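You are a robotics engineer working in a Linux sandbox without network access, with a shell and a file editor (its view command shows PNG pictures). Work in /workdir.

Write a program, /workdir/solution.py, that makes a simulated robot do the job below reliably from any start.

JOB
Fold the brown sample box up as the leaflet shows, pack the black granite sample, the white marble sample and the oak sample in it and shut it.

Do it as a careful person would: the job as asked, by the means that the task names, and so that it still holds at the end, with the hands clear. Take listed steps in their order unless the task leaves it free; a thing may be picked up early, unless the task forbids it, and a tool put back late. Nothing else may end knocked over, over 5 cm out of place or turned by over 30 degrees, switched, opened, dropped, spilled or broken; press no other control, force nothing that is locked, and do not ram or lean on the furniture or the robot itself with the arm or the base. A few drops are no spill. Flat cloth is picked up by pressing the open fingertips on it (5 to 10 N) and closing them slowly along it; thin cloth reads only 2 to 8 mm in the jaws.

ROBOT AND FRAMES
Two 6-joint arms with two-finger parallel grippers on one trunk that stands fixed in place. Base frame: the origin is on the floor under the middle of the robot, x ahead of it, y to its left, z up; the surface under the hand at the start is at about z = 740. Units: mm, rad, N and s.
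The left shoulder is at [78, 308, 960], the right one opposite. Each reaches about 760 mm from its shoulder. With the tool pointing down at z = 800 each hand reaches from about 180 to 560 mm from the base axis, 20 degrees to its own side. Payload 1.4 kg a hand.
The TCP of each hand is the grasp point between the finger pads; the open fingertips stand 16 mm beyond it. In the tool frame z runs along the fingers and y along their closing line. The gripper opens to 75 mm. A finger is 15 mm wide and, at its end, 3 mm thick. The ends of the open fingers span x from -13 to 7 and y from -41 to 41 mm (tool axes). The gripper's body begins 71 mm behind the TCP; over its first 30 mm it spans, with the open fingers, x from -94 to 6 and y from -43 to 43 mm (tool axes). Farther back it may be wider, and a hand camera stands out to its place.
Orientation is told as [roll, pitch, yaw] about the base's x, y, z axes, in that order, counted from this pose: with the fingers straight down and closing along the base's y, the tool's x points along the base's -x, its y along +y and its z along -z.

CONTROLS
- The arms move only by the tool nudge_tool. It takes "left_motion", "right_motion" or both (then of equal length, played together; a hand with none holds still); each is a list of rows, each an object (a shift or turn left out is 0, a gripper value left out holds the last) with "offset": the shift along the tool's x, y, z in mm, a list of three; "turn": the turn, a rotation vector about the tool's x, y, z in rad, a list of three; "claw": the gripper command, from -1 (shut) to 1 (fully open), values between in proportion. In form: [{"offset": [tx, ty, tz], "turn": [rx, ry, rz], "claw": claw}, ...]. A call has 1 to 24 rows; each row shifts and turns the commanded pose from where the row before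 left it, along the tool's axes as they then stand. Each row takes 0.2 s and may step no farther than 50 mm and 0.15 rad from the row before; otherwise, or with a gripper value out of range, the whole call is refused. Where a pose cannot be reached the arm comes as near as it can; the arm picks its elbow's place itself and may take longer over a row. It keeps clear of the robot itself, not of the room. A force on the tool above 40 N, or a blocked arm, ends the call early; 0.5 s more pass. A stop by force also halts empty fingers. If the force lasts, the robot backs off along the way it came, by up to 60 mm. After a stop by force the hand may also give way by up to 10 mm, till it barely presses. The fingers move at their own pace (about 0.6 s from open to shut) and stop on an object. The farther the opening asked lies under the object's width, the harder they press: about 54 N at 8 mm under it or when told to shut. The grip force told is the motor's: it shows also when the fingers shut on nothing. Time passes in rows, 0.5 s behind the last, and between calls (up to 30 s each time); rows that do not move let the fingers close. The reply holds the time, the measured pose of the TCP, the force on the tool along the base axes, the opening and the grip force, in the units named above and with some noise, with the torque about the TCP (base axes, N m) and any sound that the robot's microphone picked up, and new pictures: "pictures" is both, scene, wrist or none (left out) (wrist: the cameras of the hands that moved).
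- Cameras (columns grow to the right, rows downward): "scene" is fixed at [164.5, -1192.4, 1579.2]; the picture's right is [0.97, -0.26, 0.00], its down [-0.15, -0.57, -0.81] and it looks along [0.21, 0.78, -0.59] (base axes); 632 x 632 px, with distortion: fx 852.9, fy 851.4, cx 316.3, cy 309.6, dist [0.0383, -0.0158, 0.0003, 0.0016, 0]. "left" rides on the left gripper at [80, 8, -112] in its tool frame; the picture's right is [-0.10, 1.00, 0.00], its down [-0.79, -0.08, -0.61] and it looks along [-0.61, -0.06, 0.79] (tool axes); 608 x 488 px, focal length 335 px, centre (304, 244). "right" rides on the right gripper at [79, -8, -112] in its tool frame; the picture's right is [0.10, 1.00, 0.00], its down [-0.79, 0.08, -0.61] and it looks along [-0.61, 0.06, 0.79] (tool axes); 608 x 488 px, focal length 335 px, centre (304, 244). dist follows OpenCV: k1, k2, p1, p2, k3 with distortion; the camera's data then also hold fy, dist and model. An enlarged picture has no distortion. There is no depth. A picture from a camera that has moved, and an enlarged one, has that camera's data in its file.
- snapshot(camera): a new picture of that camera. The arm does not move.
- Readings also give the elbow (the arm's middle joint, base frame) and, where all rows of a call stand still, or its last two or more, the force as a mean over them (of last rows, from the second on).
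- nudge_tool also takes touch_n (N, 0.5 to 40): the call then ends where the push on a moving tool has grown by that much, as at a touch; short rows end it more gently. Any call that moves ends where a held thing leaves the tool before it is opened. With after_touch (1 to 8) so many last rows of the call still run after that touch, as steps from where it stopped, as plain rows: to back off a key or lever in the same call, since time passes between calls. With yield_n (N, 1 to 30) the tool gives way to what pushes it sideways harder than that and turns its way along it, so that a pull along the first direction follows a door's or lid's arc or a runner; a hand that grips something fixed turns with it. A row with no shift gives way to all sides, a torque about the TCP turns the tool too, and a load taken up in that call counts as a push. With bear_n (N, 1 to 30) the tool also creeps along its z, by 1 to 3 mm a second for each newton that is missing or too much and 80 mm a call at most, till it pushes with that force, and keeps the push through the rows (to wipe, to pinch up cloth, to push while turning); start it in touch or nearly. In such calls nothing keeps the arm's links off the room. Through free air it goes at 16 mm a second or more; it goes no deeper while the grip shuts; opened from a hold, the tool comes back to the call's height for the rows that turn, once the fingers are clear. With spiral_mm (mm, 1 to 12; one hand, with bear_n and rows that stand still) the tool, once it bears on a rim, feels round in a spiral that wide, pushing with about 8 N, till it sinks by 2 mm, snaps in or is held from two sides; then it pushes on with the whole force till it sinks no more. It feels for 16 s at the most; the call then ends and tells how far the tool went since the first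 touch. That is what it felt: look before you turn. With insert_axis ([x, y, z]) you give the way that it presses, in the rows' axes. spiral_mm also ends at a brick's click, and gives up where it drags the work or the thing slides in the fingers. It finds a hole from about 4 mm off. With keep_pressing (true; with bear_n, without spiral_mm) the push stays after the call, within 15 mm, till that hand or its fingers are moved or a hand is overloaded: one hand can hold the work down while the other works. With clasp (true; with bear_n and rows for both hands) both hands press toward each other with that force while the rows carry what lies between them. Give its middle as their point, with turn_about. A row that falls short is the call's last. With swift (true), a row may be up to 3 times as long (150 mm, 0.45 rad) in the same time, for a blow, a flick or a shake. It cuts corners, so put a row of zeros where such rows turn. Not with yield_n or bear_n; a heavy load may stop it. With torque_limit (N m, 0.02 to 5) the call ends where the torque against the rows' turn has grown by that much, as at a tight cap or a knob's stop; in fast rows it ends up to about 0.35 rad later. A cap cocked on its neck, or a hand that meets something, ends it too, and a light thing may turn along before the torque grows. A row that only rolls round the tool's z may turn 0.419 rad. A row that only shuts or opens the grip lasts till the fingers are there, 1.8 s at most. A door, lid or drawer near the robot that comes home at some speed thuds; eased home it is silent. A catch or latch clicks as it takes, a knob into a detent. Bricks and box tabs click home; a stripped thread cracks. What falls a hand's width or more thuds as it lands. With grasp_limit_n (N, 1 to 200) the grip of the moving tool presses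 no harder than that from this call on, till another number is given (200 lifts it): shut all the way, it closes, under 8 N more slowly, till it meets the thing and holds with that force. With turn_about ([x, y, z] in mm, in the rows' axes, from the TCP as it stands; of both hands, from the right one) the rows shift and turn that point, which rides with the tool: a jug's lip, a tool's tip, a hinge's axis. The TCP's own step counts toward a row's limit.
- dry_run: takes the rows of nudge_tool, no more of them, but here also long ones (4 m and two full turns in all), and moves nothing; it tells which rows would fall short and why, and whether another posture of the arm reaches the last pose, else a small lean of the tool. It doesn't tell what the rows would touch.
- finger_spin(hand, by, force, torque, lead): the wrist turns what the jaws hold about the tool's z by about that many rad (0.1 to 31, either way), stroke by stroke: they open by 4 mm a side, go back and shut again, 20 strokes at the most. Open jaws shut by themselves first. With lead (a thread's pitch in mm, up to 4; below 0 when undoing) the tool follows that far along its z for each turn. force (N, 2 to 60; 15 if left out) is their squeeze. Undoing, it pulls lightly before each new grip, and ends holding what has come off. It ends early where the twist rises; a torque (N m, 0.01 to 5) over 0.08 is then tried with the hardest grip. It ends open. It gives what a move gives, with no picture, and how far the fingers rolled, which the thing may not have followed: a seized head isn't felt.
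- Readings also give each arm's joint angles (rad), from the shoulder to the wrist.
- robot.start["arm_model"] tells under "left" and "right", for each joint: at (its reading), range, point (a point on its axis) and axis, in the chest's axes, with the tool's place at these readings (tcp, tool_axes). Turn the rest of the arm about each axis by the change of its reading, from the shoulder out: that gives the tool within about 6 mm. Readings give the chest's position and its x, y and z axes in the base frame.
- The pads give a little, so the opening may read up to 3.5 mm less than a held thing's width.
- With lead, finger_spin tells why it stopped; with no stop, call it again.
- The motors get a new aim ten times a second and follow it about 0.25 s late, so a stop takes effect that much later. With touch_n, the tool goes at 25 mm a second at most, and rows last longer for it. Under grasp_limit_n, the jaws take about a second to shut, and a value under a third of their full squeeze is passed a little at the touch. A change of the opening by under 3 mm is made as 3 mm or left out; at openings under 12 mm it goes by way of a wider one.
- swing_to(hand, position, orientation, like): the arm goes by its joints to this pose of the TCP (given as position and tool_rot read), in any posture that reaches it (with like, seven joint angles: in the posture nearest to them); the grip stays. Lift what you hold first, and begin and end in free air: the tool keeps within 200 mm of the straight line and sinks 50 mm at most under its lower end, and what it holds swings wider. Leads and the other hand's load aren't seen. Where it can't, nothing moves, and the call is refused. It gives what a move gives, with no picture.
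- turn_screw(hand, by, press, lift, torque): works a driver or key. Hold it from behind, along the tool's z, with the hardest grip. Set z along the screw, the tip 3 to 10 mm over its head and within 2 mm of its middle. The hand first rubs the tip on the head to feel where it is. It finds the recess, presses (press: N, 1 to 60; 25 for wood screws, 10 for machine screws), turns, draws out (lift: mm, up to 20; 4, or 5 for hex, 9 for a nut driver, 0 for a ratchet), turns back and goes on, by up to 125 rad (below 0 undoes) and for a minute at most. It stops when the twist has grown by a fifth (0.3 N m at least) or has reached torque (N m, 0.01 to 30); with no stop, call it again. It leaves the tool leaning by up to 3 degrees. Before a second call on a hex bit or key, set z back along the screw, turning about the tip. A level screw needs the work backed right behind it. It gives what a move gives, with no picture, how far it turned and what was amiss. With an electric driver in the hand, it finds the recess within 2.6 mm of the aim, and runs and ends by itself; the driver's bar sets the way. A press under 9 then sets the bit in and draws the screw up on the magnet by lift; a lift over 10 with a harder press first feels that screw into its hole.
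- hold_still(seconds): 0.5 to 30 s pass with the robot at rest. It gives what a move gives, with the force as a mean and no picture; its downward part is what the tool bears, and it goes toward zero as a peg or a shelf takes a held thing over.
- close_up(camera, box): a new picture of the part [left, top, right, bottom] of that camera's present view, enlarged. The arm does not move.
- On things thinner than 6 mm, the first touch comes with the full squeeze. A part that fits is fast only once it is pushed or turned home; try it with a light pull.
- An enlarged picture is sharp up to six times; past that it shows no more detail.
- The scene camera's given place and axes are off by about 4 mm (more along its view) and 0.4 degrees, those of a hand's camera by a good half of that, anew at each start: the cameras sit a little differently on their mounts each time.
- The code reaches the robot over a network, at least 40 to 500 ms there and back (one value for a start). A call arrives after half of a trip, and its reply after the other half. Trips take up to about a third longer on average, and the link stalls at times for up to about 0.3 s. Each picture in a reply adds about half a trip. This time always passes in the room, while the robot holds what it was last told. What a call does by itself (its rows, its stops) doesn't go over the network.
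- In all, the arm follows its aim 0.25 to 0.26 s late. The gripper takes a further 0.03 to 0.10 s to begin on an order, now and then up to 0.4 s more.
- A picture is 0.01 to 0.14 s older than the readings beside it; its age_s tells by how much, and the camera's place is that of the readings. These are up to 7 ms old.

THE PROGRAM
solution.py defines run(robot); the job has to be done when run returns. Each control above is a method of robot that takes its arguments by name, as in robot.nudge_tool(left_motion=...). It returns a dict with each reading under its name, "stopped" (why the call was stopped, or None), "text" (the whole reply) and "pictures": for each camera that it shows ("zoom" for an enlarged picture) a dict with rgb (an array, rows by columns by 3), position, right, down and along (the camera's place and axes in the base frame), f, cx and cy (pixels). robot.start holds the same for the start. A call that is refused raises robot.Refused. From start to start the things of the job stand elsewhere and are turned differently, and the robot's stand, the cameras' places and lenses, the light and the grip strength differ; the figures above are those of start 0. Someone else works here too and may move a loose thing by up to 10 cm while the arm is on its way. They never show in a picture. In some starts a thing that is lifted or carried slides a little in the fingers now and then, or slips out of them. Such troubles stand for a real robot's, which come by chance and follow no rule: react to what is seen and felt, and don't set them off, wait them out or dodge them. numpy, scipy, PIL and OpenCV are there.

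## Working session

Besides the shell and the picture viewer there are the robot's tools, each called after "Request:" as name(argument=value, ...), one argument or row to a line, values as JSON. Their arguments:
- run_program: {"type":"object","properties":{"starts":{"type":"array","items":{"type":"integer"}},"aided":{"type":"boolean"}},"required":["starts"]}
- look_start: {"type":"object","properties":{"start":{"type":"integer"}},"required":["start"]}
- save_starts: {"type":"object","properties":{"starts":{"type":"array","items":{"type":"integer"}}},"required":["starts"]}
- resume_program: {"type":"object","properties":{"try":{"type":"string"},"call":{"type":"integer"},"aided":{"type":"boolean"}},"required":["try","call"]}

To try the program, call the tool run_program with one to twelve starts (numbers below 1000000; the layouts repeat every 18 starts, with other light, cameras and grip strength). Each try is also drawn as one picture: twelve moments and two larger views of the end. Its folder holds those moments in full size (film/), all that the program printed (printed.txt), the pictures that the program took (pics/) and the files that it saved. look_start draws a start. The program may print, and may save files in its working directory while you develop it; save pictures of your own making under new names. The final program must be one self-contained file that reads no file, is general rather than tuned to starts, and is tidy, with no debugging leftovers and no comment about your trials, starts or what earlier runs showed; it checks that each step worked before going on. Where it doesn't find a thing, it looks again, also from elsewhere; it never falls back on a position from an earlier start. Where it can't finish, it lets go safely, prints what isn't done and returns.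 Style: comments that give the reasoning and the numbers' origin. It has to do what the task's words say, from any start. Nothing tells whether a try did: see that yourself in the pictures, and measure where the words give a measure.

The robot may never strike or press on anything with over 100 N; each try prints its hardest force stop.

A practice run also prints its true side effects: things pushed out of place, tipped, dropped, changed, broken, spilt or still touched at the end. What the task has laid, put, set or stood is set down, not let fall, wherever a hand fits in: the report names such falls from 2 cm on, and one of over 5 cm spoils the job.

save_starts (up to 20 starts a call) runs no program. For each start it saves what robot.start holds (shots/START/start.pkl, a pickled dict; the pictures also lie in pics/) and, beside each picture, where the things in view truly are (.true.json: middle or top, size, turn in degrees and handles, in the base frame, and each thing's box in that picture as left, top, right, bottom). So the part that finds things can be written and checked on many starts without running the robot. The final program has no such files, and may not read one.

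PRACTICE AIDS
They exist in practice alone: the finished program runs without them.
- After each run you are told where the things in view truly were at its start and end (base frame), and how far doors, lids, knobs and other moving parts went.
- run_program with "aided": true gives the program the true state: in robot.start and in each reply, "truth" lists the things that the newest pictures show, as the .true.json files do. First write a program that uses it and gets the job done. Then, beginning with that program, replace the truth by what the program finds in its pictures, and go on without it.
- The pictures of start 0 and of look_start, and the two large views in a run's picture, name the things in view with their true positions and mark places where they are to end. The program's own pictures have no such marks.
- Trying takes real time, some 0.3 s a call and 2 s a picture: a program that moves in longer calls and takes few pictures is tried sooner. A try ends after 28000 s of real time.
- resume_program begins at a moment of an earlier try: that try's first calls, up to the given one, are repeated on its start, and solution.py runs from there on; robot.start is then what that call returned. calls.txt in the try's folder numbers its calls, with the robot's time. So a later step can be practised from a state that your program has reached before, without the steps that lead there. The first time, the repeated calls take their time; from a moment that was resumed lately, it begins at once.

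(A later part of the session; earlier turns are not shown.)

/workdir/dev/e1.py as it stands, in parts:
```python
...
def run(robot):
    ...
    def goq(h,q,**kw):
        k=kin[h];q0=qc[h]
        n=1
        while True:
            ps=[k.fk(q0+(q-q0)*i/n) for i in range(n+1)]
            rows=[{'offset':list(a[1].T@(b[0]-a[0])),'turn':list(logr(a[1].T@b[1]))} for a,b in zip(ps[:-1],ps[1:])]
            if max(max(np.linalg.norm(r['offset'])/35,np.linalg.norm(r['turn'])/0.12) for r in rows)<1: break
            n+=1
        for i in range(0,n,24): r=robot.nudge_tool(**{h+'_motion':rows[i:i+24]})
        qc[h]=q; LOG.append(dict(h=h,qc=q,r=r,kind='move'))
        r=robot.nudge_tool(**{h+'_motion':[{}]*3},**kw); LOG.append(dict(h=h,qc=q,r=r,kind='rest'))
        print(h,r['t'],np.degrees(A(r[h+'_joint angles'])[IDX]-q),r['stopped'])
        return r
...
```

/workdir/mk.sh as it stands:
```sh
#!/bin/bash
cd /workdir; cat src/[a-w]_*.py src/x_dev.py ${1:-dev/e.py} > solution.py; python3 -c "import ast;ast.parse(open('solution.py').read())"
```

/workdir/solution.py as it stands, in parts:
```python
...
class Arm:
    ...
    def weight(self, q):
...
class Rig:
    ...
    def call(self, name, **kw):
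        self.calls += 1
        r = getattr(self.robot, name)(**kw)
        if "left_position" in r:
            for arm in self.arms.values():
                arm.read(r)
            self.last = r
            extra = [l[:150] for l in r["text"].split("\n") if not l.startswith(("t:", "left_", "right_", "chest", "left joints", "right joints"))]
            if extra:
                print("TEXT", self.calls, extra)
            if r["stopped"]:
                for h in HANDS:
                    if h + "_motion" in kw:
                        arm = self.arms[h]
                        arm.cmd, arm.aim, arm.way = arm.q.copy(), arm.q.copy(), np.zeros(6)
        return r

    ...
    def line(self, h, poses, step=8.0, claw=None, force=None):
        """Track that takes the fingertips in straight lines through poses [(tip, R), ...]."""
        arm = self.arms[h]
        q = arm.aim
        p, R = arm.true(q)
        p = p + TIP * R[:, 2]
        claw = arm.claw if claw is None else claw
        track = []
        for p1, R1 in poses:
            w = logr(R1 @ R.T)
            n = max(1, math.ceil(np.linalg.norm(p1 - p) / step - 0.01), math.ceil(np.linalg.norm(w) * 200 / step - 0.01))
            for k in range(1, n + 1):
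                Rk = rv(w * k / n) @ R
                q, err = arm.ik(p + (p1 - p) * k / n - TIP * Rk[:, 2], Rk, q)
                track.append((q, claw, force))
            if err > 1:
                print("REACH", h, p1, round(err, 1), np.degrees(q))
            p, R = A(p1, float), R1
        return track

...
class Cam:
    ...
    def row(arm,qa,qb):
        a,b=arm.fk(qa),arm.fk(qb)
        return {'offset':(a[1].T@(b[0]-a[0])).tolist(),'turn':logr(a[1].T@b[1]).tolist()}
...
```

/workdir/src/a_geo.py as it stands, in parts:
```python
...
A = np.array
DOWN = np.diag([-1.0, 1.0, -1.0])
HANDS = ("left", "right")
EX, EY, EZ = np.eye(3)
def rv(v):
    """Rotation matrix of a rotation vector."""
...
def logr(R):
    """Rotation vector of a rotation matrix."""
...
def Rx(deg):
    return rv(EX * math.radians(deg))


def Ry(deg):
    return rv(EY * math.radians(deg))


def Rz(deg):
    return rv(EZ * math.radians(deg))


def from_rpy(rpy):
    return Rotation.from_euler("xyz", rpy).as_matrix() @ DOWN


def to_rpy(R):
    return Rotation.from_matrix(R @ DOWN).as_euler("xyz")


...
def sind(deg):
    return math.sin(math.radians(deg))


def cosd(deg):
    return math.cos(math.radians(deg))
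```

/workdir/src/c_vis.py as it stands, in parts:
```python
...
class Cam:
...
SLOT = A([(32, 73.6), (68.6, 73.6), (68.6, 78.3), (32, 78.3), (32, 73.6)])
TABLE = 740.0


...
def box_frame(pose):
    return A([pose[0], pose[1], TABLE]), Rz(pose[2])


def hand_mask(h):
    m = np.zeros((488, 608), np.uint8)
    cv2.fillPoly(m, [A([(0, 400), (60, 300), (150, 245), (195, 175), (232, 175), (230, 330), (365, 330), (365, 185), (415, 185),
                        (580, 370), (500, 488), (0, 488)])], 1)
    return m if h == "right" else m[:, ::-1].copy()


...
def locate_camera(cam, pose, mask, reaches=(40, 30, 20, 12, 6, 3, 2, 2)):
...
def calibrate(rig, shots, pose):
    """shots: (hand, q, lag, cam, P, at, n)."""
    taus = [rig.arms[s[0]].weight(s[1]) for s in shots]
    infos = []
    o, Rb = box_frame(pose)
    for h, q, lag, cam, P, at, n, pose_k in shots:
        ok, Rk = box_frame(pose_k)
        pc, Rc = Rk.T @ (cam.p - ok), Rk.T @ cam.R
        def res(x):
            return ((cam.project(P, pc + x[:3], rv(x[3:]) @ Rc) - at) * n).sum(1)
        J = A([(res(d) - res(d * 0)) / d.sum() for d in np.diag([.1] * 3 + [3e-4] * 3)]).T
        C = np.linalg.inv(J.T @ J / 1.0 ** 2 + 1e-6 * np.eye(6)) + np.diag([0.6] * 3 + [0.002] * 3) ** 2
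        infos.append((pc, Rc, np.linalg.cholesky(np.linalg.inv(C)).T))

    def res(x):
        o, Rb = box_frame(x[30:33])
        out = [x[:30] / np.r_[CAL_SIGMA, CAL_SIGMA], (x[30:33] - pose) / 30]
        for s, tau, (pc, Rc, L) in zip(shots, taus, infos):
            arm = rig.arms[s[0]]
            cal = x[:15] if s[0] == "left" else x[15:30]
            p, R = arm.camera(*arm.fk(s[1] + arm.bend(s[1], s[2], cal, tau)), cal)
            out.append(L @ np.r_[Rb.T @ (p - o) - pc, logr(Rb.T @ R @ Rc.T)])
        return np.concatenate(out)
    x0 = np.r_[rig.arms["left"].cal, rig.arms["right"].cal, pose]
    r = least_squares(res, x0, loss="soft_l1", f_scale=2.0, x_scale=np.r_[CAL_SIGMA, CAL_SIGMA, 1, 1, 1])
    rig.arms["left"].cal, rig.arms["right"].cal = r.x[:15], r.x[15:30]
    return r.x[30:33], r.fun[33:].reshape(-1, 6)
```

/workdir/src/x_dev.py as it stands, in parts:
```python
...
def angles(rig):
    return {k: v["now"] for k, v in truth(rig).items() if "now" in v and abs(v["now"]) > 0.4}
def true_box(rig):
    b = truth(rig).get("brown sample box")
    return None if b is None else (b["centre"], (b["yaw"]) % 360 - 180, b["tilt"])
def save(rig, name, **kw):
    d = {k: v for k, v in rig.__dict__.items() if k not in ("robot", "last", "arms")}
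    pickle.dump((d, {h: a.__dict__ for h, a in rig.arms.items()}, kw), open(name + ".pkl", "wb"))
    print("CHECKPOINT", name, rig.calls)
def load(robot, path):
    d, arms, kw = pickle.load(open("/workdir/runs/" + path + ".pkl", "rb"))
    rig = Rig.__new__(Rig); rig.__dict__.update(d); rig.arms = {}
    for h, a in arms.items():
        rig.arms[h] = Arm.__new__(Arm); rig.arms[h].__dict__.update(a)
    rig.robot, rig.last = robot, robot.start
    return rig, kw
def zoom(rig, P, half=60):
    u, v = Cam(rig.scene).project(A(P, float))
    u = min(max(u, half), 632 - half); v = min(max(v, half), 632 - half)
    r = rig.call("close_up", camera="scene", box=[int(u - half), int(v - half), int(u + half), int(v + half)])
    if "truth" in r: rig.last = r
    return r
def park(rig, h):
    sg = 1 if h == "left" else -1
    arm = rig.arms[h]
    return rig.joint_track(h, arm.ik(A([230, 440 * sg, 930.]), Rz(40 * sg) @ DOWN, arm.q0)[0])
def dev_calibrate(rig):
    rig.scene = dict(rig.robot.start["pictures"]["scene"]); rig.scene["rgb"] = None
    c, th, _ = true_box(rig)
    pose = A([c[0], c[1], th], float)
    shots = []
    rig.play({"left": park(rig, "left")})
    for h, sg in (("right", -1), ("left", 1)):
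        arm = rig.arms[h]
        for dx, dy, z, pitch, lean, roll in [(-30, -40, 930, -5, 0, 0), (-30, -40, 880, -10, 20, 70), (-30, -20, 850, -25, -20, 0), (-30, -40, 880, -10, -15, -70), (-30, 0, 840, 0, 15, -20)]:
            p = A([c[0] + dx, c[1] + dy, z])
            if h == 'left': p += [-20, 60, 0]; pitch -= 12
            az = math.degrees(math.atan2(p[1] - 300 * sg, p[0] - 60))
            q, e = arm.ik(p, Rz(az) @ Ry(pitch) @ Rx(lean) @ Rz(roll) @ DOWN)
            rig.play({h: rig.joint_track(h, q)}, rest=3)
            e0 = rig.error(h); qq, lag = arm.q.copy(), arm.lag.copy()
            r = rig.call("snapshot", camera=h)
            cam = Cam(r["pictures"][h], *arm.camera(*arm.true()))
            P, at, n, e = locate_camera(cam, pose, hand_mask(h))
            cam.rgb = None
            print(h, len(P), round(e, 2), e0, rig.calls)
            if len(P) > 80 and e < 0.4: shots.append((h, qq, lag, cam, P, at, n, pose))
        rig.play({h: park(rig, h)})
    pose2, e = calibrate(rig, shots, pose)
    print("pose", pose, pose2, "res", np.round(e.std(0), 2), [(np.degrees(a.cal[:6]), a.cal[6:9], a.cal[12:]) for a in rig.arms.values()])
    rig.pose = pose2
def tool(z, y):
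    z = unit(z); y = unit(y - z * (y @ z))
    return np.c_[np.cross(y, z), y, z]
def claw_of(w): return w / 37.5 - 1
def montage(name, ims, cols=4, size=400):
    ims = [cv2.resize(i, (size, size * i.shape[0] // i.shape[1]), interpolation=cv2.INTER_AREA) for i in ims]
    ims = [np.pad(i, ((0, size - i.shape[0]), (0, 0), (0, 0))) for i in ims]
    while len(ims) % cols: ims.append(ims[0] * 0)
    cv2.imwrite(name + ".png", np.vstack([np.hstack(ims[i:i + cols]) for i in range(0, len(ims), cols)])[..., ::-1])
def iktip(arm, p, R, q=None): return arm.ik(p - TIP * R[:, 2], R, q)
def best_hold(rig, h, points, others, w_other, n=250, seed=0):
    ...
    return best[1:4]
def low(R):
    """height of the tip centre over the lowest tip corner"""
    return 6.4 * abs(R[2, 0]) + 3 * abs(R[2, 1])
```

```bash
cd /workdir && cp -r src src_v1 && python3 - <<'EOF'
import pickle
for n in range(18):
    s=pickle.load(open(f'shots/{n}/start.pkl','rb'))
    print(n,s['chest position'],end=' ')
print([k for k in s.keys()])
EOF
cat > src/b_arm.py <<'EOF'


# ---------------------------------------------------------------- one arm
JOINTS = [0, 1, 3, 4, 5, 6]  # the third reading is a dummy
# Link lengths, from robot.start["arm_model"] turned to all-zero readings.
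SHOULDER_OUT, SHOULDER_Z, UPPER, FORE, FORE_BEND, WRIST = 20.0, 960.0, 264.0, 252.24, 0.2402, 74.0
ROLL_OFFSET, HAND, TIP = 44.0, 182.3, 16.0
KP = A([80, 80, 80, 10, 10, 10.0])
STICK = np.radians([0.33, 1.5, 0.9, 0.88, 0.83, 0.7])
DROOP = np.radians([0, -0.28, 0.0, -0.1, 0, 0])
BACKLASH = np.radians([0.14, 0.05, 0.04, 0.06, 0.10, 0.09])
SAG = np.radians([0, 0.08, 0.1, 0.25, 0.3, 0.1])
MASS = A([1.5, 1.0, 0.45, 0.4, 0.8])
LINK_RADII = A([36.0] * 5 + [46] + [40] + [35] * 5 + [45] + [38, 36, 36])
HAND_BALLS = A([[-44, 0, -181, 34], [-44, 0, -151, 30], [-44, 0, -121, 30]]
               + [[x, y, -94, 13] for x in (-84, -45, -4) for y in (-31, 0, 31)]
               + [[5, 3, -133, 10], [30, 5, -132, 8], [55, 7, -131, 8], [84, 8, -133, 18]], float)
FINGER_BALLS = A([[0, 1, -4, 4], [-4, 2, -16, 8], [-12, 3, -36, 13], [-6, 8, -64, 13], [-36, 8, -60, 14], [-62, 9, -73, 11],
                  [-84, 9, -76, 10]], float)


def dot(a, b):
    return (a * b).sum(-1)


class Arm:
    """Kinematics; poses are those of the point midway between the fingertips. All of it takes stacks of poses."""

    def __init__(self, name, start):
        self.name, self.side = name, 1 if name == "left" else -1
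        self.base = A([60.0, 300.0 * self.side, SHOULDER_Z])
        self.lim = A(start["arm_model"][name]["range"])[JOINTS]
        self.lim[2, 0] = 0.45
        cam = start["pictures"][name]
        R = from_rpy(start[name + "_tool_rot"])
        self.cam_p = R.T @ (cam["position"] - A(start[name + "_position"])) - TIP * EZ
        U, _, V = np.linalg.svd(R.T @ np.c_[cam["right"], cam["down"], cam["along"]])
        self.cam_R = U @ V
        self.cal = np.zeros(15)
        self.lag = np.zeros(6)
        self.q = A(start["arm_model"][name]["at"])[JOINTS]
        self.claw, self.push = 1.0, None
        self.read(start)
        self.resync()

    def resync(self):
        self.cmd, self.aim, self.way = self.q.copy(), self.q.copy(), np.zeros(6)

    def chain(self, q):
        """Tip, tool axes, and each joint's point and axis."""
        s = -self.side
        q = [q[..., i, None] for i in range(6)]
        out = np.cos(s * q[0]) * EX + np.sin(s * q[0]) * EY
        ey = np.cos(s * q[0]) * EY - np.sin(s * q[0]) * EX

        def way(a):
            return out * np.sin(a) + EZ * np.cos(a)
        pitch = q[1] + q[2] + q[3]
        P1 = self.base + SHOULDER_OUT * out
        P2 = P1 + UPPER * way(q[1])
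        P3 = P2 + FORE * way(q[1] + q[2] - FORE_BEND)
        P4 = P3 + WRIST * way(pitch)
        ex = way(pitch + math.pi / 2)
        z = s * np.cos(q[4]) * ey + np.sin(q[4]) * way(pitch)
        x = ex * np.cos(q[5]) + s * cross(z, ex) * np.sin(q[5])
        return (P4 + ROLL_OFFSET * x + HAND * z, np.stack([x, cross(z, x), z], -1),
                np.stack([self.base + 0 * out, P1, P2, P3, P4, P4], -2), np.stack([s * EZ + 0 * out, ey, ey, ey, s * ex, s * z], -2))

    def fk(self, q):
        return self.chain(q)[:2]

    def jac(self, q):
        p, R, P, W = self.chain(q)
        return np.vstack([cross(W, p - P).T, W.T])

    def bend(self, q, cal=None):
        """What the true joint angles have over the read ones: offsets, and sag under the links' weight."""
        cal = self.cal if cal is None else cal
        p, R, P, W = self.chain(q)
        com = np.concatenate([(P[..., 1:5, :] + P[..., 2:6, :]) / 2, (p + R @ [-44, 0, -116])[..., None, :]], -2)
        above = np.triu(np.ones((6, 6)))[:, 1:] * MASS * 9.81e-3
        d = above @ com - above.sum(1)[:, None] * P
        tau = W[..., 1] * d[..., 0] - W[..., 0] * d[..., 1]
        return cal[:6] + SAG * tau * (1 + cal[[12, 12, 13, 14, 14, 14]])

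    def true(self, q=None):
        if q is None:
            return self.fk(self.q + self.bend(self.q) + self.lag)
        return self.fk(q + self.bend(q))

    def camera(self, p, R, cal=None):
        cal = self.cal if cal is None else cal
        return p + R @ (self.cam_p + cal[6:9]), R @ rv(cal[9:12]) @ self.cam_R

    def ik(self, p, R):
        """Joint readings that truly give this pose, and how far (rad) they keep from their limits."""
        s = -self.side
        x, z = R[..., 0], R[..., 2]
        w = p - ROLL_OFFSET * x - HAND * z - self.base
        az = np.arctan2(w[..., 1], w[..., 0])[..., None]
        out, ey = np.cos(az) * EX + np.sin(az) * EY, np.cos(az) * EY - np.sin(az) * EX
        pitch = np.arctan2(dot(z, out), z[..., 2]) % (2 * math.pi)
        ex = out * np.cos(pitch)[..., None] - EZ * np.sin(pitch)[..., None]
        r, h = dot(w, out) - SHOULDER_OUT - WRIST * np.sin(pitch), w[..., 2] - WRIST * np.cos(pitch)
        c = (r * r + h * h - UPPER ** 2 - FORE ** 2) / (2 * UPPER * FORE)
        elbow = np.arccos(np.clip(c, -1, 1))
        q1 = np.arctan2(r, h) - np.arctan2(FORE * np.sin(elbow), UPPER + FORE * np.cos(elbow))
        q = np.stack([s * az[..., 0], q1, elbow + FORE_BEND, pitch - q1 - elbow - FORE_BEND,
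                      np.arccos(np.clip(s * dot(z, ey), -1, 1)), np.arctan2(s * dot(cross(z, ex), x), dot(ex, x))], -1)
        q = q - self.bend(q - self.cal[:6])
        return q, np.minimum(q - self.lim[:, 0], self.lim[:, 1] - q).min(-1) - np.maximum(c - 1, 0)

    def balls(self, q, width):
        """The arm as spheres (centres, radii): links, wrist motors, gripper, camera, fingers."""
        p, R, P, W = self.chain(q + self.cal[:6])
        P = [P[..., i, None, :] for i in range(6)]
        fore, t = P[3] - P[2], np.linspace(0, 1, 7)[:, None]
        knee = P[3] - 245 / FORE * (fore * math.cos(FORE_BEND) + cross(W[..., 2, None, :], fore) * math.sin(FORE_BEND))
        motor = W[..., 4, None, :] * self.side
        finger = FINGER_BALLS + [0, width / 2, 0, 0]
        hand = np.vstack([HAND_BALLS * [1, self.side, 1, 1], finger, finger * [1, -1, 1, 1]])
        C = np.concatenate([P[1] + t[1:] * (P[2] - P[1]), knee + t * (P[3] - knee), (P[3] + P[4]) / 2 + 20 * motor,
                            P[4] + 39 * motor, P[4] + 64 * motor, hand[:, :3] @ np.swapaxes(R, -1, -2) + p[..., None, :]], -2)
        return C, np.r_[LINK_RADII, hand[:, 3]]

    def read(self, reply):
        # The pose is told more finely than the joint angles, so it refines them.
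        q = A(reply[self.name + "_joint angles"])[JOINTS]
        p, R = self.fk(q)
        told = from_rpy(reply[self.name + "_tool_rot"])
        w = A([1, 1, 1, 500, 500, 500.0]) / 0.25
        e = np.r_[A(reply[self.name + "_position"]) + TIP * told[:, 2] - p, logr(told @ R.T)] * w
        J = self.jac(q) * w[:, None]
        q = q + np.linalg.solve(J.T @ J + np.eye(6) / 0.001 ** 2, J.T @ e)
        self.lag = np.clip(self.lag - (q - self.q), -BACKLASH, BACKLASH)
        self.q = q
        self.width = reply[self.name + "_grip_width"]
        self.grip = reply[self.name + "_finger_force"]
        self.force = A(reply[self.name + "_wrist_force"])

    def tip(self):
        return self.true()[0]

    def command(self, q, push):
        """Joint command that brings the joints to q against their friction while the tip pushes (N, and N mm)."""
        self.way = np.clip(self.way + (q - self.aim) / np.radians(0.06), -1, 1)
        self.aim, self.push = q, push
        cmd = q + self.way * STICK + DROOP
        if push is not None:
            cmd = cmd + self.jac(q)[:len(push)].T @ push * 1e-3 / KP
        return np.clip(cmd, self.lim[:, 0] - [0, 0, 0.12, 0, 0, 0] + 0.01, self.lim[:, 1] - 0.01)
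EOF
cat >> src/a_geo.py <<'EOF'


def cross(a, b):
    return a[..., [1, 2, 0]] * b[..., [2, 0, 1]] - a[..., [2, 0, 1]] * b[..., [1, 2, 0]]
EOF
cat > dev/k2.py <<'EOF'
import glob
old={};exec(''.join(open(f).read() for f in sorted(glob.glob('/workdir/src_v1/[a-x]_*.py'))),old)
exec(open('src/a_geo.py').read()+open('src/b_arm.py').read())
import time
s=pickle.load(open('shots/3/start.pkl','rb'))
rng=np.random.default_rng(0)
np.set_printoptions(precision=3,suppress=True)
for h in HANDS:
    a=Arm(h,s);b=old['Arm'](h,s)
    q=a.q+rng.normal(0,.3,(1000,6))
    t=time.time();p,R=a.true(q);q2,m=a.ik(p,R);C,r=a.balls(q,20);print(time.time()-t,np.abs(q2-q)[m>0].max())
    for k in range(2):
        pb,Rb=b.true(q[k]);print(pb+16*Rb[:,2]-p[k],np.abs(Rb-R[k]).max(),np.abs(b.balls(q[k],20)[0]-C[k]).max(1)[:19])
EOF
python3 dev/k2.py
```

```text
0 [-0.0, -0.2, 960.0] 1 [-0.2, 0.0, 960.1] 2 [-0.1, -0.2, 960.1] 3 [0.0, 0.1, 960.0] 4 [-0.0, -0.1, 960.0] 5 [0.1, -0.1, 959.9] 6 [-0.2, -0.0, 960.0] 7 [-0.0, -0.0, 960.0] 8 [-0.0, -0.2, 960.1] 9 [0.1, -0.1, 960.0] 10 [-0.1, 0.0, 960.0] 11 [0.1, -0.0, 960.0] 12 [0.1, -0.1, 959.7] 13 [-0.1, 0.1, 959.8] 14 [-0.1, -0.1, 960.0] 15 [-0.0, 0.1, 959.8] 16 [-0.1, -0.0, 959.8] 17 [0.1, 0.1, 960.0] ['stopped', 'text', 't', 'left_position', 'left_tool_rot', 'left_wrist_force', 'left_wrist_torque', 'left_grip_width', 'left_finger_force', 'left_joint angles', 'left_elbow', 'right_position', 'right_tool_rot', 'right_wrist_force', 'right_wrist_torque', 'right_grip_width', 'right_finger_force', 'right_joint angles', 'right_elbow', 'chest position', 'chest axes', 'pictures', 'arm_model']
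0.007363319396972656 0.00021366304818795645
[-0.134 -0.227 -0.006] 0.0009092131932377512 [0.028 0.023 0.025 0.033 0.042 0.05  0.013 0.014 0.015 0.016 0.018 0.022 0.026 0.171 0.451 0.736 1.031 1.032 1.032]
[-0.261 -0.176 -0.224] 0.0011606156628678477 [0.024 0.023 0.022 0.029 0.037 0.044 0.031 0.031 0.031 0.03  0.03  0.03  0.03  0.2   0.379 0.846 0.887 0.887 0.886]
0.006945371627807617 0.00024001853860600164
[-0.21  -0.097 -0.074] 0.0011844889480801535 [0.052 0.051 0.05  0.049 0.048 0.046 0.036 0.042 0.048 0.053 0.059 0.065 0.071 0.209 0.479 0.669 0.886 0.883 0.88 ]
[-0.201 -0.172 -0.229] 0.0011770350647261323 [0.052 0.051 0.05  0.049 0.048 0.047 0.037 0.039 0.045 0.05  0.056 0.061 0.067 0.212 0.435 0.716 1.013 1.009 1.005]
```

```bash
cd /workdir && git init -q 2>/dev/null; cat > src/c_rig.py <<'EOF'


# ---------------------------------------------------------------- both arms
TABLE = 740.0


def block(centre, half, R=np.eye(3)):
    return A(centre, float), A(half, float), R


PLATE = block([-20, 0, 860], [180, 420, 45])  # what the arms stand on, as far out as dry_run keeps the hands from it


def claw_of(width):
    return width / 37.5 - 1


def other(h):
    return "left" if h == "right" else "right"


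class Failed(Exception):
    pass


class Rig:
    def __init__(self, robot):
        self.robot = robot
        self.arms = {h: Arm(h, robot.start) for h in HANDS}
        self.blocks = []
        self.rng = np.random.default_rng(0)
        self.calls = 0
        self.last = robot.start

    def call(self, name, **kw):
        self.calls += 1
        r = getattr(self.robot, name)(**kw)
        if "left_position" in r:
            for arm in self.arms.values():
                arm.read(r)
            self.last = r
            extra = [l[:150] for l in r["text"].split("\n") if not l.startswith(("t:", "left_", "right_", "chest", "left joints", "right joints"))]
            if extra:
                print("TEXT", self.calls, extra)
        return r

    def anchor(self, h):
        """Rows are relative to a commanded pose that is never told; swing_to sets it outright."""
        arm = self.arms[h]
        q = arm.q.copy()
        p, R = arm.fk(q)
        self.call("swing_to", hand=h, position=(p - TIP * R[:, 2]).tolist(), orientation=to_rpy(R).tolist(),
                  like=np.insert(q, 2, 0).tolist())
        arm.resync()
        arm.cmd = q

    def play(self, tracks, rest=1, **kw):
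        """tracks: hand -> list of (joints, claw, push), one a row. Tells whether all of it was played."""
        n = max(len(t) for t in tracks.values()) + rest
        cmds = {}
        for h, t in tracks.items():
            arm = self.arms[h]
            t = list(t) + [t[-1]] * (n - len(t))
            cmds[h] = A([arm.cmd] + [arm.command(q, f) for q, c, f in t]), [c for q, c, f in t]
            arm.cmd, arm.claw = cmds[h][0][-1], t[-1][1]
        rows = {h: [] for h in tracks}
        for i in range(n):
            for parts in range(1, 99):
                new = {}
                for h, (q, claws) in cmds.items():
                    p, R = self.arms[h].fk(np.linspace(q[i], q[i + 1], parts + 1))
                    p = p - TIP * R[..., 2]
                    new[h] = [{"offset": ((p[k + 1] - p[k]) @ R[k]).tolist(), "turn": logr(R[k].T @ R[k + 1]).tolist(),
                               "claw": float(claws[i])} for k in range(parts)]
                if all(np.linalg.norm(r["offset"]) < 48 and np.linalg.norm(r["turn"]) < 0.145 for rs in new.values() for r in rs):
                    break
            for h in tracks:
                rows[h] += new[h]
        total = len(next(iter(rows.values())))
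        size = math.ceil(total / math.ceil(total / 24))
        for i in range(0, total, size):
            r = self.call("nudge_tool", **{h + "_motion": rs[i:i + size] for h, rs in rows.items()}, **kw)
            if r["stopped"] or "out of reach" in r["text"]:
                for h in tracks:
                    if r["stopped"]:
                        self.arms[h].resync()
                    else:
                        self.anchor(h)
                return False
        return True

    def line(self, h, poses, step=8.0, claw=None, push=None):
        """Track that takes the fingertips in straight lines through poses [(tip, R), ...]."""
        arm = self.arms[h]
        p, R = arm.true(arm.aim)
        claw = arm.claw if claw is None else claw
        ps, Rs = [], []
        for p1, R1 in poses:
            w = logr(R1 @ R.T)
            n = max(1, math.ceil(max(np.linalg.norm(p1 - p), np.linalg.norm(w) * 200) / step - 0.01))
            ps += [p + (p1 - p) * k / n for k in range(1, n + 1)]
            Rs += [rv(w * k / n) @ R for k in range(1, n + 1)]
            p, R = A(p1, float), R1
        q, room = arm.ik(A(ps), A(Rs))
        if room.min() < 0:
            print("REACH", h, p, np.degrees(q[room.argmin()]))
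        return [(qk, claw, push) for qk in np.clip(q, arm.lim[:, 0], arm.lim[:, 1])]

    def go(self, h, p, R, step=8.0, claw=None, push=None, **kw):
        return self.play({h: self.line(h, [(A(p, float), R)], step, claw, push)}, **kw)

    def gap(self, h, q, width, others=None, blocks=(), fingers=True):
        """Least distance from the arm at q to the other arm (at others: joints and width), the plate and the blocks."""
        C, r = self.arms[h].balls(q, width)
        mate = self.arms[other(h)]
        out = np.full(C.shape[:-2], 999.0)
        for qo, wo in [(mate.aim, mate.width)] if others is None else others:
            Co, ro = mate.balls(qo, wo)
            d2 = dot(C, C)[..., None] + dot(Co, Co)[..., None, :] - 2 * C @ np.swapaxes(Co, -1, -2)
            out = np.minimum(out, (np.sqrt(np.maximum(d2, 0)) - r[:, None] - ro).min((-1, -2)))
        n = None if fingers else -2 * len(FINGER_BALLS)
        for k, (centre, half, R) in enumerate([PLATE, *self.blocks, *blocks]):
            part = slice(6, n if k > len(self.blocks) else None)
            d = np.maximum(np.abs((C[..., part, :] - centre) @ R) - half, 0)
            out = np.minimum(out, (np.sqrt(dot(d, d)) - r[part]).min(-1))
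        return out

    def route(self, h, goal, width, blocks=()):
        """Joint path to goal that keeps 12 mm clear, or as clear as its ends: straight, or by random via points."""
        arm = self.arms[h]
        start = arm.aim
        blocks = [block([0, 0, TABLE - 20], [2000, 2000, 45]), *blocks]
        need = min(12, self.gap(h, A([start, goal]), width, blocks=blocks).min() - 2)

        def free(a, b):
            t = np.linspace(0, 1, 24)[:, None, None]
            return self.gap(h, a + t * (b - a), width, blocks=blocks).min(0) >= need
        if free(start[None], goal[None])[0]:
            return [goal]
        pace = A([400, 400, 400, 200, 200, 100])
        for spread in (0.2, 0.35, 0.5, 0.7):
            t = self.rng.uniform(0, 1, (60, 1))
            via = np.clip(start + t * (goal - start) + self.rng.normal(0, spread, (60, 6)), arm.lim[:, 0] + 0.1, arm.lim[:, 1] - 0.1)
            first, second = via[free(start[None], via)], via[free(via, goal[None])]
            options = [[a, goal] for a in first if (a == second).all(1).any()]
            if not options and len(second):
                options = [[a, b, goal] for a in first[:12] for b in second[free(a[None], second)]]
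            if options:
                return min(options, key=lambda o: np.linalg.norm(np.diff([start] + o, axis=0) * pace, axis=1).sum())
        raise Failed("no free way for the %s arm" % h)

    def travel(self, h, goal, claw=None, blocks=(), rest=1):
        arm = self.arms[h]
        claw = arm.claw if claw is None else claw
        track, q = [], arm.aim
        for q1 in self.route(h, goal, max(arm.width, (claw + 1) * 37.5), blocks):
            n = max(1, math.ceil((np.abs(q1 - q) * [400, 400, 400, 300, 250, 250]).max() / 35))
            track += [(qk, claw, None) for qk in np.linspace(q, q1, n + 1)[1:]]
            q = q1
        return self.play({h: track}, rest=rest)

    def error(self, h):
        arm = self.arms[h]
        return arm.tip() - arm.true(arm.aim)[0]
EOF
git mv -k src/c_vis.py src/d_vis.py 2>/dev/null || mv src/c_vis.py src/d_vis.py; ls src; [ -f src/c_vis.py ] && mv src/c_vis.py src/d_vis.py
python3 - <<'EOF'
s=open('/workdir/src/d_vis.py').read()
s=s.replace("TABLE = 740.0\n","")
s=s.replace("    taus = [rig.arms[s[0]].weight(s[1]) for s in shots]\n","")
s=s.replace("for s, tau, (pc, Rc, L) in zip(shots, taus, infos):","for s, (pc, Rc, L) in zip(shots, infos):")
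s=s.replace("arm.bend(s[1], s[2], cal, tau))","arm.bend(s[1], cal) + s[2])")
open('/workdir/src/d_vis.py','w').write(s)
s=open('/workdir/src/x_dev.py').read()
a=s.index('def park'); b=s.index('def tool(')
s=s[:a]+'''def park(rig, h):
    arm = rig.arms[h]
    rig.travel(h, arm.ik(A([260, 400 * arm.side, 915.]), Rz(25 * arm.side) @ DOWN)[0])
def dev_calibrate(rig):
    rig.scene = dict(rig.robot.start["pictures"]["scene"]); rig.scene["rgb"] = None
    c, th, _ = true_box(rig)
    pose = A([c[0], c[1], th], float)
    shots = []
    for h in HANDS: rig.anchor(h)
    park(rig, "left")
    for h, sg in (("right", -1), ("left", 1)):
        arm = rig.arms[h]
        for dx, dy, z, pitch, lean, roll in [(-30, -40, 910, -5, 0, 0), (-30, -40, 865, -10, 20, 70), (-30, -20, 835, -25, -20, 0), (-30, -40, 865, -10, -15, -70), (-30, 0, 825, 0, 15, -20)]:
            p = A([c[0] + dx, c[1] + dy, z])
            if h == 'left': p += [-20, 60, 0]; pitch -= 12
            az = math.degrees(math.atan2(p[1] - 300 * sg, p[0] - 60))
            q, e = arm.ik(p, Rz(az) @ Ry(pitch) @ Rx(lean) @ Rz(roll) @ DOWN)
            rig.travel(h, np.clip(q, arm.lim[:, 0] + .05, arm.lim[:, 1] - .05), rest=3)
            e0 = rig.error(h); qq, lag = arm.q.copy(), arm.lag.copy()
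            r = rig.call("snapshot", camera=h)
            cam = Cam(r["pictures"][h], *arm.camera(*arm.true()))
            P, at, n, e = locate_camera(cam, pose, hand_mask(h))
            cam.rgb = None
            print(h[0], len(P), round(e, 2), e0, end=' ')
            if len(P) > 80 and e < 0.4: shots.append((h, qq, lag, cam, P, at, n, pose))
        park(rig, h)
    pose2, e = calibrate(rig, shots, pose)
    print("pose", pose, pose2, "res", np.round(e.std(0), 2))
    rig.pose = pose2
'''+s[b:s.index('def iktip')].replace("def claw_of(w): return w / 37.5 - 1\n","")+'''def low(R):
    """height of the tip centre over the lowest tip corner"""
    return 6.4 * abs(R[2, 0]) + 3 * abs(R[2, 1])
def rots(axis, deg):
    return Rotation.from_rotvec(np.radians(deg)[:, None] * axis).as_matrix()
def best_hold(rig, h, points, others, w=45, n=1500):
    arm = rig.arms[h]; rng = rig.rng
    p = A(points)[rng.integers(len(points), size=n)]
    a, c = rng.uniform(-35, 35, n), rng.uniform(-180, 180, n)
    R = rots(EZ, c) @ rots(EY, a) @ DOWN
    q, room = arm.ik(p, R)
    g = rig.gap(h, q, w, others)
    cost = 3 * np.maximum(0, 25 - g) + abs(a) + 300 * np.maximum(0, .2 - room)
    i = cost.argmin()
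    print("hold", h, round(cost[i]), round(g[i]), round(a[i]), round(c[i]))
    return p[i] + low(R[i]) * EZ, R[i]
'''
open('/workdir/src/x_dev.py','w').write(s)
EOF
cat > dev/e.py <<'EOF'
def run(robot):
    rig=Rig(robot)
    dev_calibrate(rig)
    zoom(rig,[350,-50,740],150)
    save(rig,'cal')
EOF
./mk.sh; ls src
```

```text
a_geo.py
b_arm.py
c_rig.py
d_vis.py
x_dev.py
a_geo.py
b_arm.py
c_rig.py
d_vis.py
x_dev.py
```

Request:
run_program(
  starts=[3],
  aided=true,
)

```text
start 3: the program ran to its end; ended at 52 s after 26 calls; force stops 0; side effects: none; picture: runs/018_start3/film.png
truly, at the start (base frame, mm): brown sample box middle [347.0, 3.0, 741.0], turned 169.0 degrees; black granite sample middle [553.0, 326.0, 762.0], turned 106.0 degrees; brown sample box inside top [347.0, 1.0, 743.0], turned 169.0 degrees; white marble sample middle [470.0, 307.0, 762.0], turned 99.0 degrees; oak sample middle [388.0, 287.0, 762.0], turned 105.0 degrees; brown sample box right side middle [234.0, 25.0, 741.0], turned to 0.0 degrees (shut 90.0, open 0.0); brown sample box right back ear middle [215.0, -78.0, 741.0], turned to 0.0 degrees (shut 90.0, open 0.0); brown sample box right front ear middle [255.0, 130.0, 741.0], turned to -0.0 degrees (shut 90.0, open 0.0); brown sample box back wall middle [327.0, -100.0, 741.0], turned to -0.0 degrees (shut 90.0, open 0.0); brown sample box front wall middle [367.0, 107.0, 741.0], turned to -0.0 degrees (shut 90.0, open 0.0); green plug middle [398.0, 624.0, 758.0], turned -172.0 degrees; brown sample box wall top middle [372.0, 133.0, 741.0], turned to -0.0 degrees (shut 90.0, open 0.0); brown sample box inner wall middle [377.0, 159.0, 741.0], turned to 0.0 degrees (shut 90.0, open 0.0);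 blue plug middle [434.0, 665.0, 758.0], turned -180.0 degrees; brown sample box left side middle [460.0, -19.0, 741.0], turned to 0.0 degrees (shut 90.0, open 0.0); brown sample box right lid wing middle [205.0, -182.0, 741.0], turned to 0.0 degrees (shut 90.0, open 0.0)
truly, at the end (base frame, mm): brown sample box middle [347.0, 3.0, 741.0], turned 169.0 degrees; black granite sample middle [553.0, 326.0, 762.0], turned 106.0 degrees; brown sample box inside top [347.0, 1.0, 743.0], turned 169.0 degrees; white marble sample middle [470.0, 307.0, 762.0], turned 99.0 degrees; oak sample middle [388.0, 287.0, 762.0], turned 105.0 degrees; brown sample box lid flap middle [290.0, -292.0, 741.0], turned to 0.0 degrees (shut 90.0, open 0.0); brown sample box lid middle [308.0, -198.0, 741.0], turned to 0.0 degrees (shut 90.0, open 0.0); sample board middle [470.0, 307.0, 746.0], turned 103.0 degrees; brown sample box right lid wing middle [205.0, -182.0, 741.0], turned to 0.0 degrees (shut 90.0, open 0.0); brown sample box left lid wing middle [411.0, -221.0, 741.0], turned to 0.0 degrees (shut 90.0, open 0.0); brown sample box inner wall middle [377.0, 159.0, 741.0], turned to 0.0 degrees (shut 90.0, open 0.0); brown sample box right front ear middle [255.0, 130.0, 741.0], turned to -0.0 degrees (shut 90.0, open 0.0); brown sample box wall top middle [372.0, 133.0, 741.0], turned to -0.0 degrees (shut 90.0, open 0.0); brown sample box front wall middle [367.0, 107.0, 741.0], turned to -0.0 degrees (shut 90.0, open 0.0); brown sample box back wall middle [327.0, -100.0, 741.0], turned to -0.0 degrees (shut 90.0, open 0.0); brown sample box right back ear middle [215.0, -78.0, 741.0], turned to 0.0 degrees (shut 90.0, open 0.0)
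truly, parts that move: brown sample box right side turns from 90 (shut) to 0 (open) degrees: 0 at the start, 0 to 0 on the way, 0 at the end; brown sample box right back ear turns from 90 (shut) to 0 (open) degrees: 0 at the start, 0 to 0 on the way, 0 at the end; brown sample box right front ear turns from 90 (shut) to 0 (open) degrees: -0 at the start, -0 to -0 on the way, -0 at the end; brown sample box back wall turns from 90 (shut) to 0 (open) degrees: -0 at the start, -0 to -0 on the way, -0 at the end; brown sample box front wall turns from 90 (shut) to 0 (open) degrees: -0 at the start, -0 to -0 on the way, -0 at the end; brown sample box wall top turns from 90 (shut) to 0 (open) degrees: -0 at the start, -0 to -0 on the way, -0 at the end; brown sample box inner wall turns from 90 (shut) to 0 (open) degrees: 0 at the start, 0 to 0 on the way, 0 at the end; brown sample box left side turns from 90 (shut) to 0 (open) degrees: 0 at the start, 0 to 0 on the way, 0 at the end
r 238 0.17 [-1.6  2.  -0.3] r 230 0.19 [-1.   1.2  0.9] r 188 0.16 [-0.2 -0.9 -0.6] r 160 0.13 [-1.1  0.7  1.3] r 159 0.17 [-2.   0.2 -0.5] l 279 0.26 [-3.  -0.2 -2.3] l 228 0.18 [2.  0.4 3.3] l 246 0.23 [-2.2  0.2 -3.1] l 234 0.2 [1.1 1.1 2.4] l 204 0.19 [-0.4  2.3 -1.5] pose [347.   3. -11.] [356.7   3.6 -10. ] res [0.8 0.7 0.9 0.7 0.5 0.6]
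CHECKPOINT cal 26
```

```bash
cd /workdir && cat > dev/e.py <<'EOF'
def run(robot):
    rig,_=load(robot,'018_start3/cal')
    o,Rb=box_frame(rig.pose);X,Y=Rb[:,0],Rb[:,1]
    W=lambda *p:o+Rb@A(p,float)
    L,Rr=rig.arms['left'],rig.arms['right']
    ims=[]
    def snap(P,half=55): ims.append(zoom(rig,P,half)['pictures']['zoom']['rgb'])
    y0=-30
    def ori(al):
        R=tool(-EZ*cosd(al)+X*sind(al),X)
        if R[:,0]@Y>0: R=tool(R[:,2],-X)
        return R
    def rep(tag):
        p,R=Rr.true()
        print(tag,Rb.T@(p-o),'al',round(math.degrees(math.asin(R[:,2]@X)),1),list(angles(rig).values()),true_box(rig),rig.calls)
    H=W(91.5,y0,1.5)
    def rad(a): return X*cosd(a)+EZ*sind(a)
    def tan(a): return -X*sind(a)+EZ*cosd(a)
    others=[(Rr.ik(p,ori(al))[0],0) for p,al in((W(145,y0,2),12),(W(130,y0,25),15),(W(55,y0,10),0))]
    ph,Rh=best_hold(rig,'left',[W(-20,50,3),W(-35,45,3),W(0,55,3),W(20,55,3)],others)
    rig.travel('left',L.ik(ph+[0,0,40],Rh)[0],claw=claw_of(45))
    rig.travel('right',Rr.ik(W(150,y0,40),ori(12))[0],claw=-1)
    rig.play({'left':rig.line('left',[(ph+[0,0,6],Rh)]),'right':rig.line('right',[(W(149,y0,6),ori(12))])})
    rig.play({'left':rig.line('left',[(ph,Rh)],step=3,push=-18*EZ),'right':rig.line('right',[(W(148,y0,0),ori(12))],step=3,push=-3*EZ)},rest=2)
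    rep('down');snap(W(100,y0,20));print('L',Rb.T@(L.tip()-o))
    rig.go('right',W(141,y0,0),ori(12),step=2,push=-7*X-2*EZ,rest=2);rep('push');snap(W(100,y0,20))
    for a in (3,8,15,25,40):
        rig.go('right',H+rad(a)*49.5-1.5*EZ,ori(12),step=3,push=-6*rad(a)+1.5*tan(a),rest=1);rep('lift%d'%a)
    snap(W(100,y0,20))
    montage('m',ims,cols=3,size=500)
    save(rig,'pried',ph=ph,Rh=Rh)
EOF
./mk.sh
```

```text
(no output)
```

Request:
resume_program(
  try="018_start3",
  call=26,
  aided=true,
)

```text
start 3: the program ran to its end; ended at 76 s after 14 calls; force stops 0; side effects: ws box is still touched; picture: runs/019_start3/film.png
truly, at the start (base frame, mm): brown sample box middle [347.0, 3.0, 741.0], turned 169.0 degrees; black granite sample middle [553.0, 326.0, 762.0], turned 106.0 degrees; brown sample box inside top [347.0, 1.0, 743.0], turned 169.0 degrees; white marble sample middle [470.0, 307.0, 762.0], turned 99.0 degrees; oak sample middle [388.0, 287.0, 762.0], turned 105.0 degrees; brown sample box right side middle [234.0, 25.0, 741.0], turned to 0.0 degrees (shut 90.0, open 0.0); brown sample box right back ear middle [215.0, -78.0, 741.0], turned to 0.0 degrees (shut 90.0, open 0.0); brown sample box right front ear middle [255.0, 130.0, 741.0], turned to -0.0 degrees (shut 90.0, open 0.0); brown sample box back wall middle [327.0, -100.0, 741.0], turned to -0.0 degrees (shut 90.0, open 0.0); brown sample box front wall middle [367.0, 107.0, 741.0], turned to -0.0 degrees (shut 90.0, open 0.0); green plug middle [398.0, 624.0, 758.0], turned -172.0 degrees; brown sample box wall top middle [372.0, 133.0, 741.0], turned to -0.0 degrees (shut 90.0, open 0.0); brown sample box inner wall middle [377.0, 159.0, 741.0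], turned to 0.0 degrees (shut 90.0, open 0.0); blue plug middle [434.0, 665.0, 758.0], turned -180.0 degrees; brown sample box left side middle [460.0, -19.0, 741.0], turned to 0.0 degrees (shut 90.0, open 0.0); brown sample box right lid wing middle [205.0, -182.0, 741.0], turned to 0.0 degrees (shut 90.0, open 0.0)
truly, at the end (base frame, mm): brown sample box middle [345.0, 2.0, 741.0], turned 168.0 degrees; black granite sample middle [553.0, 326.0, 762.0], turned 106.0 degrees; brown sample box inside top [345.0, 0.0, 743.0], turned 168.0 degrees; white marble sample middle [470.0, 307.0, 762.0], turned 99.0 degrees; oak sample middle [388.0, 287.0, 762.0], turned 105.0 degrees; brown sample box left side middle [458.0, -23.0, 742.0], turned to 0.0 degrees (shut 90.0, open 0.0); brown sample box front wall middle [367.0, 105.0, 742.0], turned to 0.0 degrees (shut 90.0, open 0.0); brown sample box left back ear middle [435.0, -125.0, 742.0], turned to 0.0 degrees (shut 90.0, open 0.0); brown sample box right side middle [232.0, 26.0, 742.0], turned to 0.0 degrees (shut 90.0, open 0.0); brown sample box wall top middle [373.0, 131.0, 742.0], turned to -0.0 degrees (shut 90.0, open 0.0); brown sample box right front ear middle [255.0, 131.0, 742.0], turned to 0.0 degrees (shut 90.0, open 0.0); brown sample box back wall middle [323.0, -101.0, 741.0], turned to 0.0 degrees (shut 90.0, open 0.0); brown sample box inner wall middle [379.0, 157.0, 742.0], turned to -0.0 degrees (shut 90.0, open 0.0); brown sample box left front ear middle [480.0, 82.0, 742.0], turned to 0.0 degrees (shut 90.0, open 0.0); brown sample box right back ear middle [210.0, -76.0, 742.0], turned to 0.0 degrees (shut 90.0, open 0.0); brown sample box left lid wing middle [403.0, -224.0, 742.0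], turned to -0.0 degrees (shut 90.0, open 0.0)
truly, parts that move: brown sample box right side turns from 90 (shut) to 0 (open) degrees: 0 at the start, 0 to 0 on the way, 0 at the end; brown sample box right back ear turns from 90 (shut) to 0 (open) degrees: 0 at the start, 0 to 0 on the way, 0 at the end; brown sample box right front ear turns from 90 (shut) to 0 (open) degrees: -0 at the start, -0 to -0 on the way, 0 at the end; brown sample box back wall turns from 90 (shut) to 0 (open) degrees: -0 at the start, -0 to -0 on the way, 0 at the end; brown sample box front wall turns from 90 (shut) to 0 (open) degrees: -0 at the start, -0 to -0 on the way, 0 at the end; brown sample box wall top turns from 90 (shut) to 0 (open) degrees: -0 at the start, -0 to -0 on the way, -0 at the end; brown sample box inner wall turns from 90 (shut) to 0 (open) degrees: 0 at the start, 0 to 0 on the way, -0 at the end; brown sample box left side turns from 90 (shut) to 0 (open) degrees: 0 at the start, 0 to 10.2 on the way, 0 at the end
hold left 18 22 9 -140
down [143.4 -31.2  -2. ] al 11.4 [] ([347.0, 3.0, 741.0], -11.0, 0) 31
L [-39.2  47.9   0.9]
push [137.3 -31.3  -1.9] al 11.2 [] ([347.0, 3.0, 741.0], -11.0, 0) 33
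lift3 [137.8 -30.7  -1.2] al 11.3 [0.6] ([347.0, 3.0, 741.0], -11.0, 0) 35
lift8 [137.8 -30.6   1.1] al 11.3 [3.5] ([347.0, 3.0, 741.0], -11.0, 0) 36
lift15 [137.2 -31.2   2.6] al 11.2 [5.0] ([347.0, 3.0, 741.0], -11.0, 0) 37
lift25 [135.6 -32.1   7. ] al 11.3 [10.2] ([347.0, 3.0, 741.0], -11.0, 0) 38
lift40 [ 89.5 -43.1  10.7] al 4.5 [] ([345.0, 2.0, 741.0], -12.0, 0) 39
CHECKPOINT pried 40
```

```bash
cd /workdir
cat >> src/x_dev.py <<'EOF'
def lean_tool(e, lean, tilt, flip):
    """closing line along e (horizontal, outward); top of the tool leans outward by lean; tilt about the closing line"""
    t = cross(EZ, e)
    return rv(t * math.radians(lean)) @ rv(e * math.radians(tilt)) @ tool(-EZ, e * flip)
def pick_tool(rig, h, e, poses, w, others=None):
    best = None
    for flip in (1, -1):
        for tilt in range(-30, 31, 5):
            q, room = rig.arms[h].ik(A([p for p, l in poses]), A([lean_tool(e, l, tilt, flip) for p, l in poses]))
            c = abs(tilt) + 300 * max(0, .2 - room.min()) + 3 * max(0, 20 - rig.gap(h, q, w, others).min())
            if best is None or c < best[0]: best = (round(c), tilt, flip)
    print('tool', best)
    return lambda l: lean_tool(e, l, best[1], best[2])
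def pry(rig, h, Hc, e, ori, grip=12, N=16, leans=(-3, -9, -15, -21, -27), start=4, inset=8, rep=print):
    arm = rig.arms[h]
    a = Hc - e * inset + 1.0 * EZ
    def pose(l, w):
        R = ori(l); u = R[:, 1] * np.sign(R[:, 1] @ e)
        return a + u * w / 2 + 6.4 * abs(R[2, 0]) * EZ, R
    def wrench(l, w, N, lift):
        R = ori(l); u = R[:, 1] * np.sign(R[:, 1] @ e)
        return np.r_[(lift - N) * EZ, cross(-u * w / 2, -N * EZ) + cross(u * w / 2, lift * EZ)]
    p, R = pose(start, 66)
    tr = rig.line(h, [(p + 6 * EZ, R)], claw=claw_of(66)); arm_aim = arm.aim
    rig.play({h: tr}, grasp_limit_n=200)
    rig.go(h, p, R, step=2, push=wrench(start, 66, 10, -3))
    p, R = pose(start, 54)
    rig.go(h, p, R, step=3, push=wrench(start, 54, N - 2, -3), claw=-1, grasp_limit_n=grip, rest=4); rep('shut')
    w = arm.width + 3
    rig.play({h: [(arm.ik(*pose(l, w))[0], -1, wrench(l, w, N, 3)) for l in leans]}); rep('roll')
    p, R = pose(leans[-1], 66)
    rig.go(h, p, R, claw=claw_of(66), push=-8 * EZ, rest=2, grasp_limit_n=200)
    p, R = pose(start, 66)
    rig.go(h, p + 1 * EZ, R, push=-4 * EZ, step=15); rep('free')
EOF
cat > dev/e.py <<'EOF'
def run(robot):
    rig,_=load(robot,'018_start3/cal')
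    o,Rb=box_frame(rig.pose);X,Y=Rb[:,0],Rb[:,1]
    o=o-2*EZ-3*X
    W=lambda *p:o+Rb@A(p,float)
    L,Rr=rig.arms['left'],rig.arms['right']
    ims=[]
    def snap(P,half=55): ims.append(zoom(rig,P,half)['pictures']['zoom']['rgb'])
    y0=-30
    def rep(tag):
        p,R=Rr.true()
        print(tag,Rb.T@(p-o),round(-math.degrees(math.asin(R[:,2]@X))),Rr.width,Rr.grip,list(angles(rig).values()),true_box(rig)[:2],rig.calls)
    H=W(91.5,y0,1.5)
    ori=pick_tool(rig,'right',X,[(W(116,y0,0),4),(W(110,y0,15),-30)],66)
    rig.travel('right',Rr.ik(W(116,y0,40),ori(4))[0],claw=claw_of(66))
    snap(W(100,y0,20))
    for k in range(3):
        pry(rig,'right',H,X,ori,grip=20,N=22,leans=(-2,-8,-14,-20,-26,-32,-38),rep=rep)
    snap(W(100,y0,20))
    save(rig,'pried',o=o)
EOF
./mk.sh
```

```text
(no output)
```

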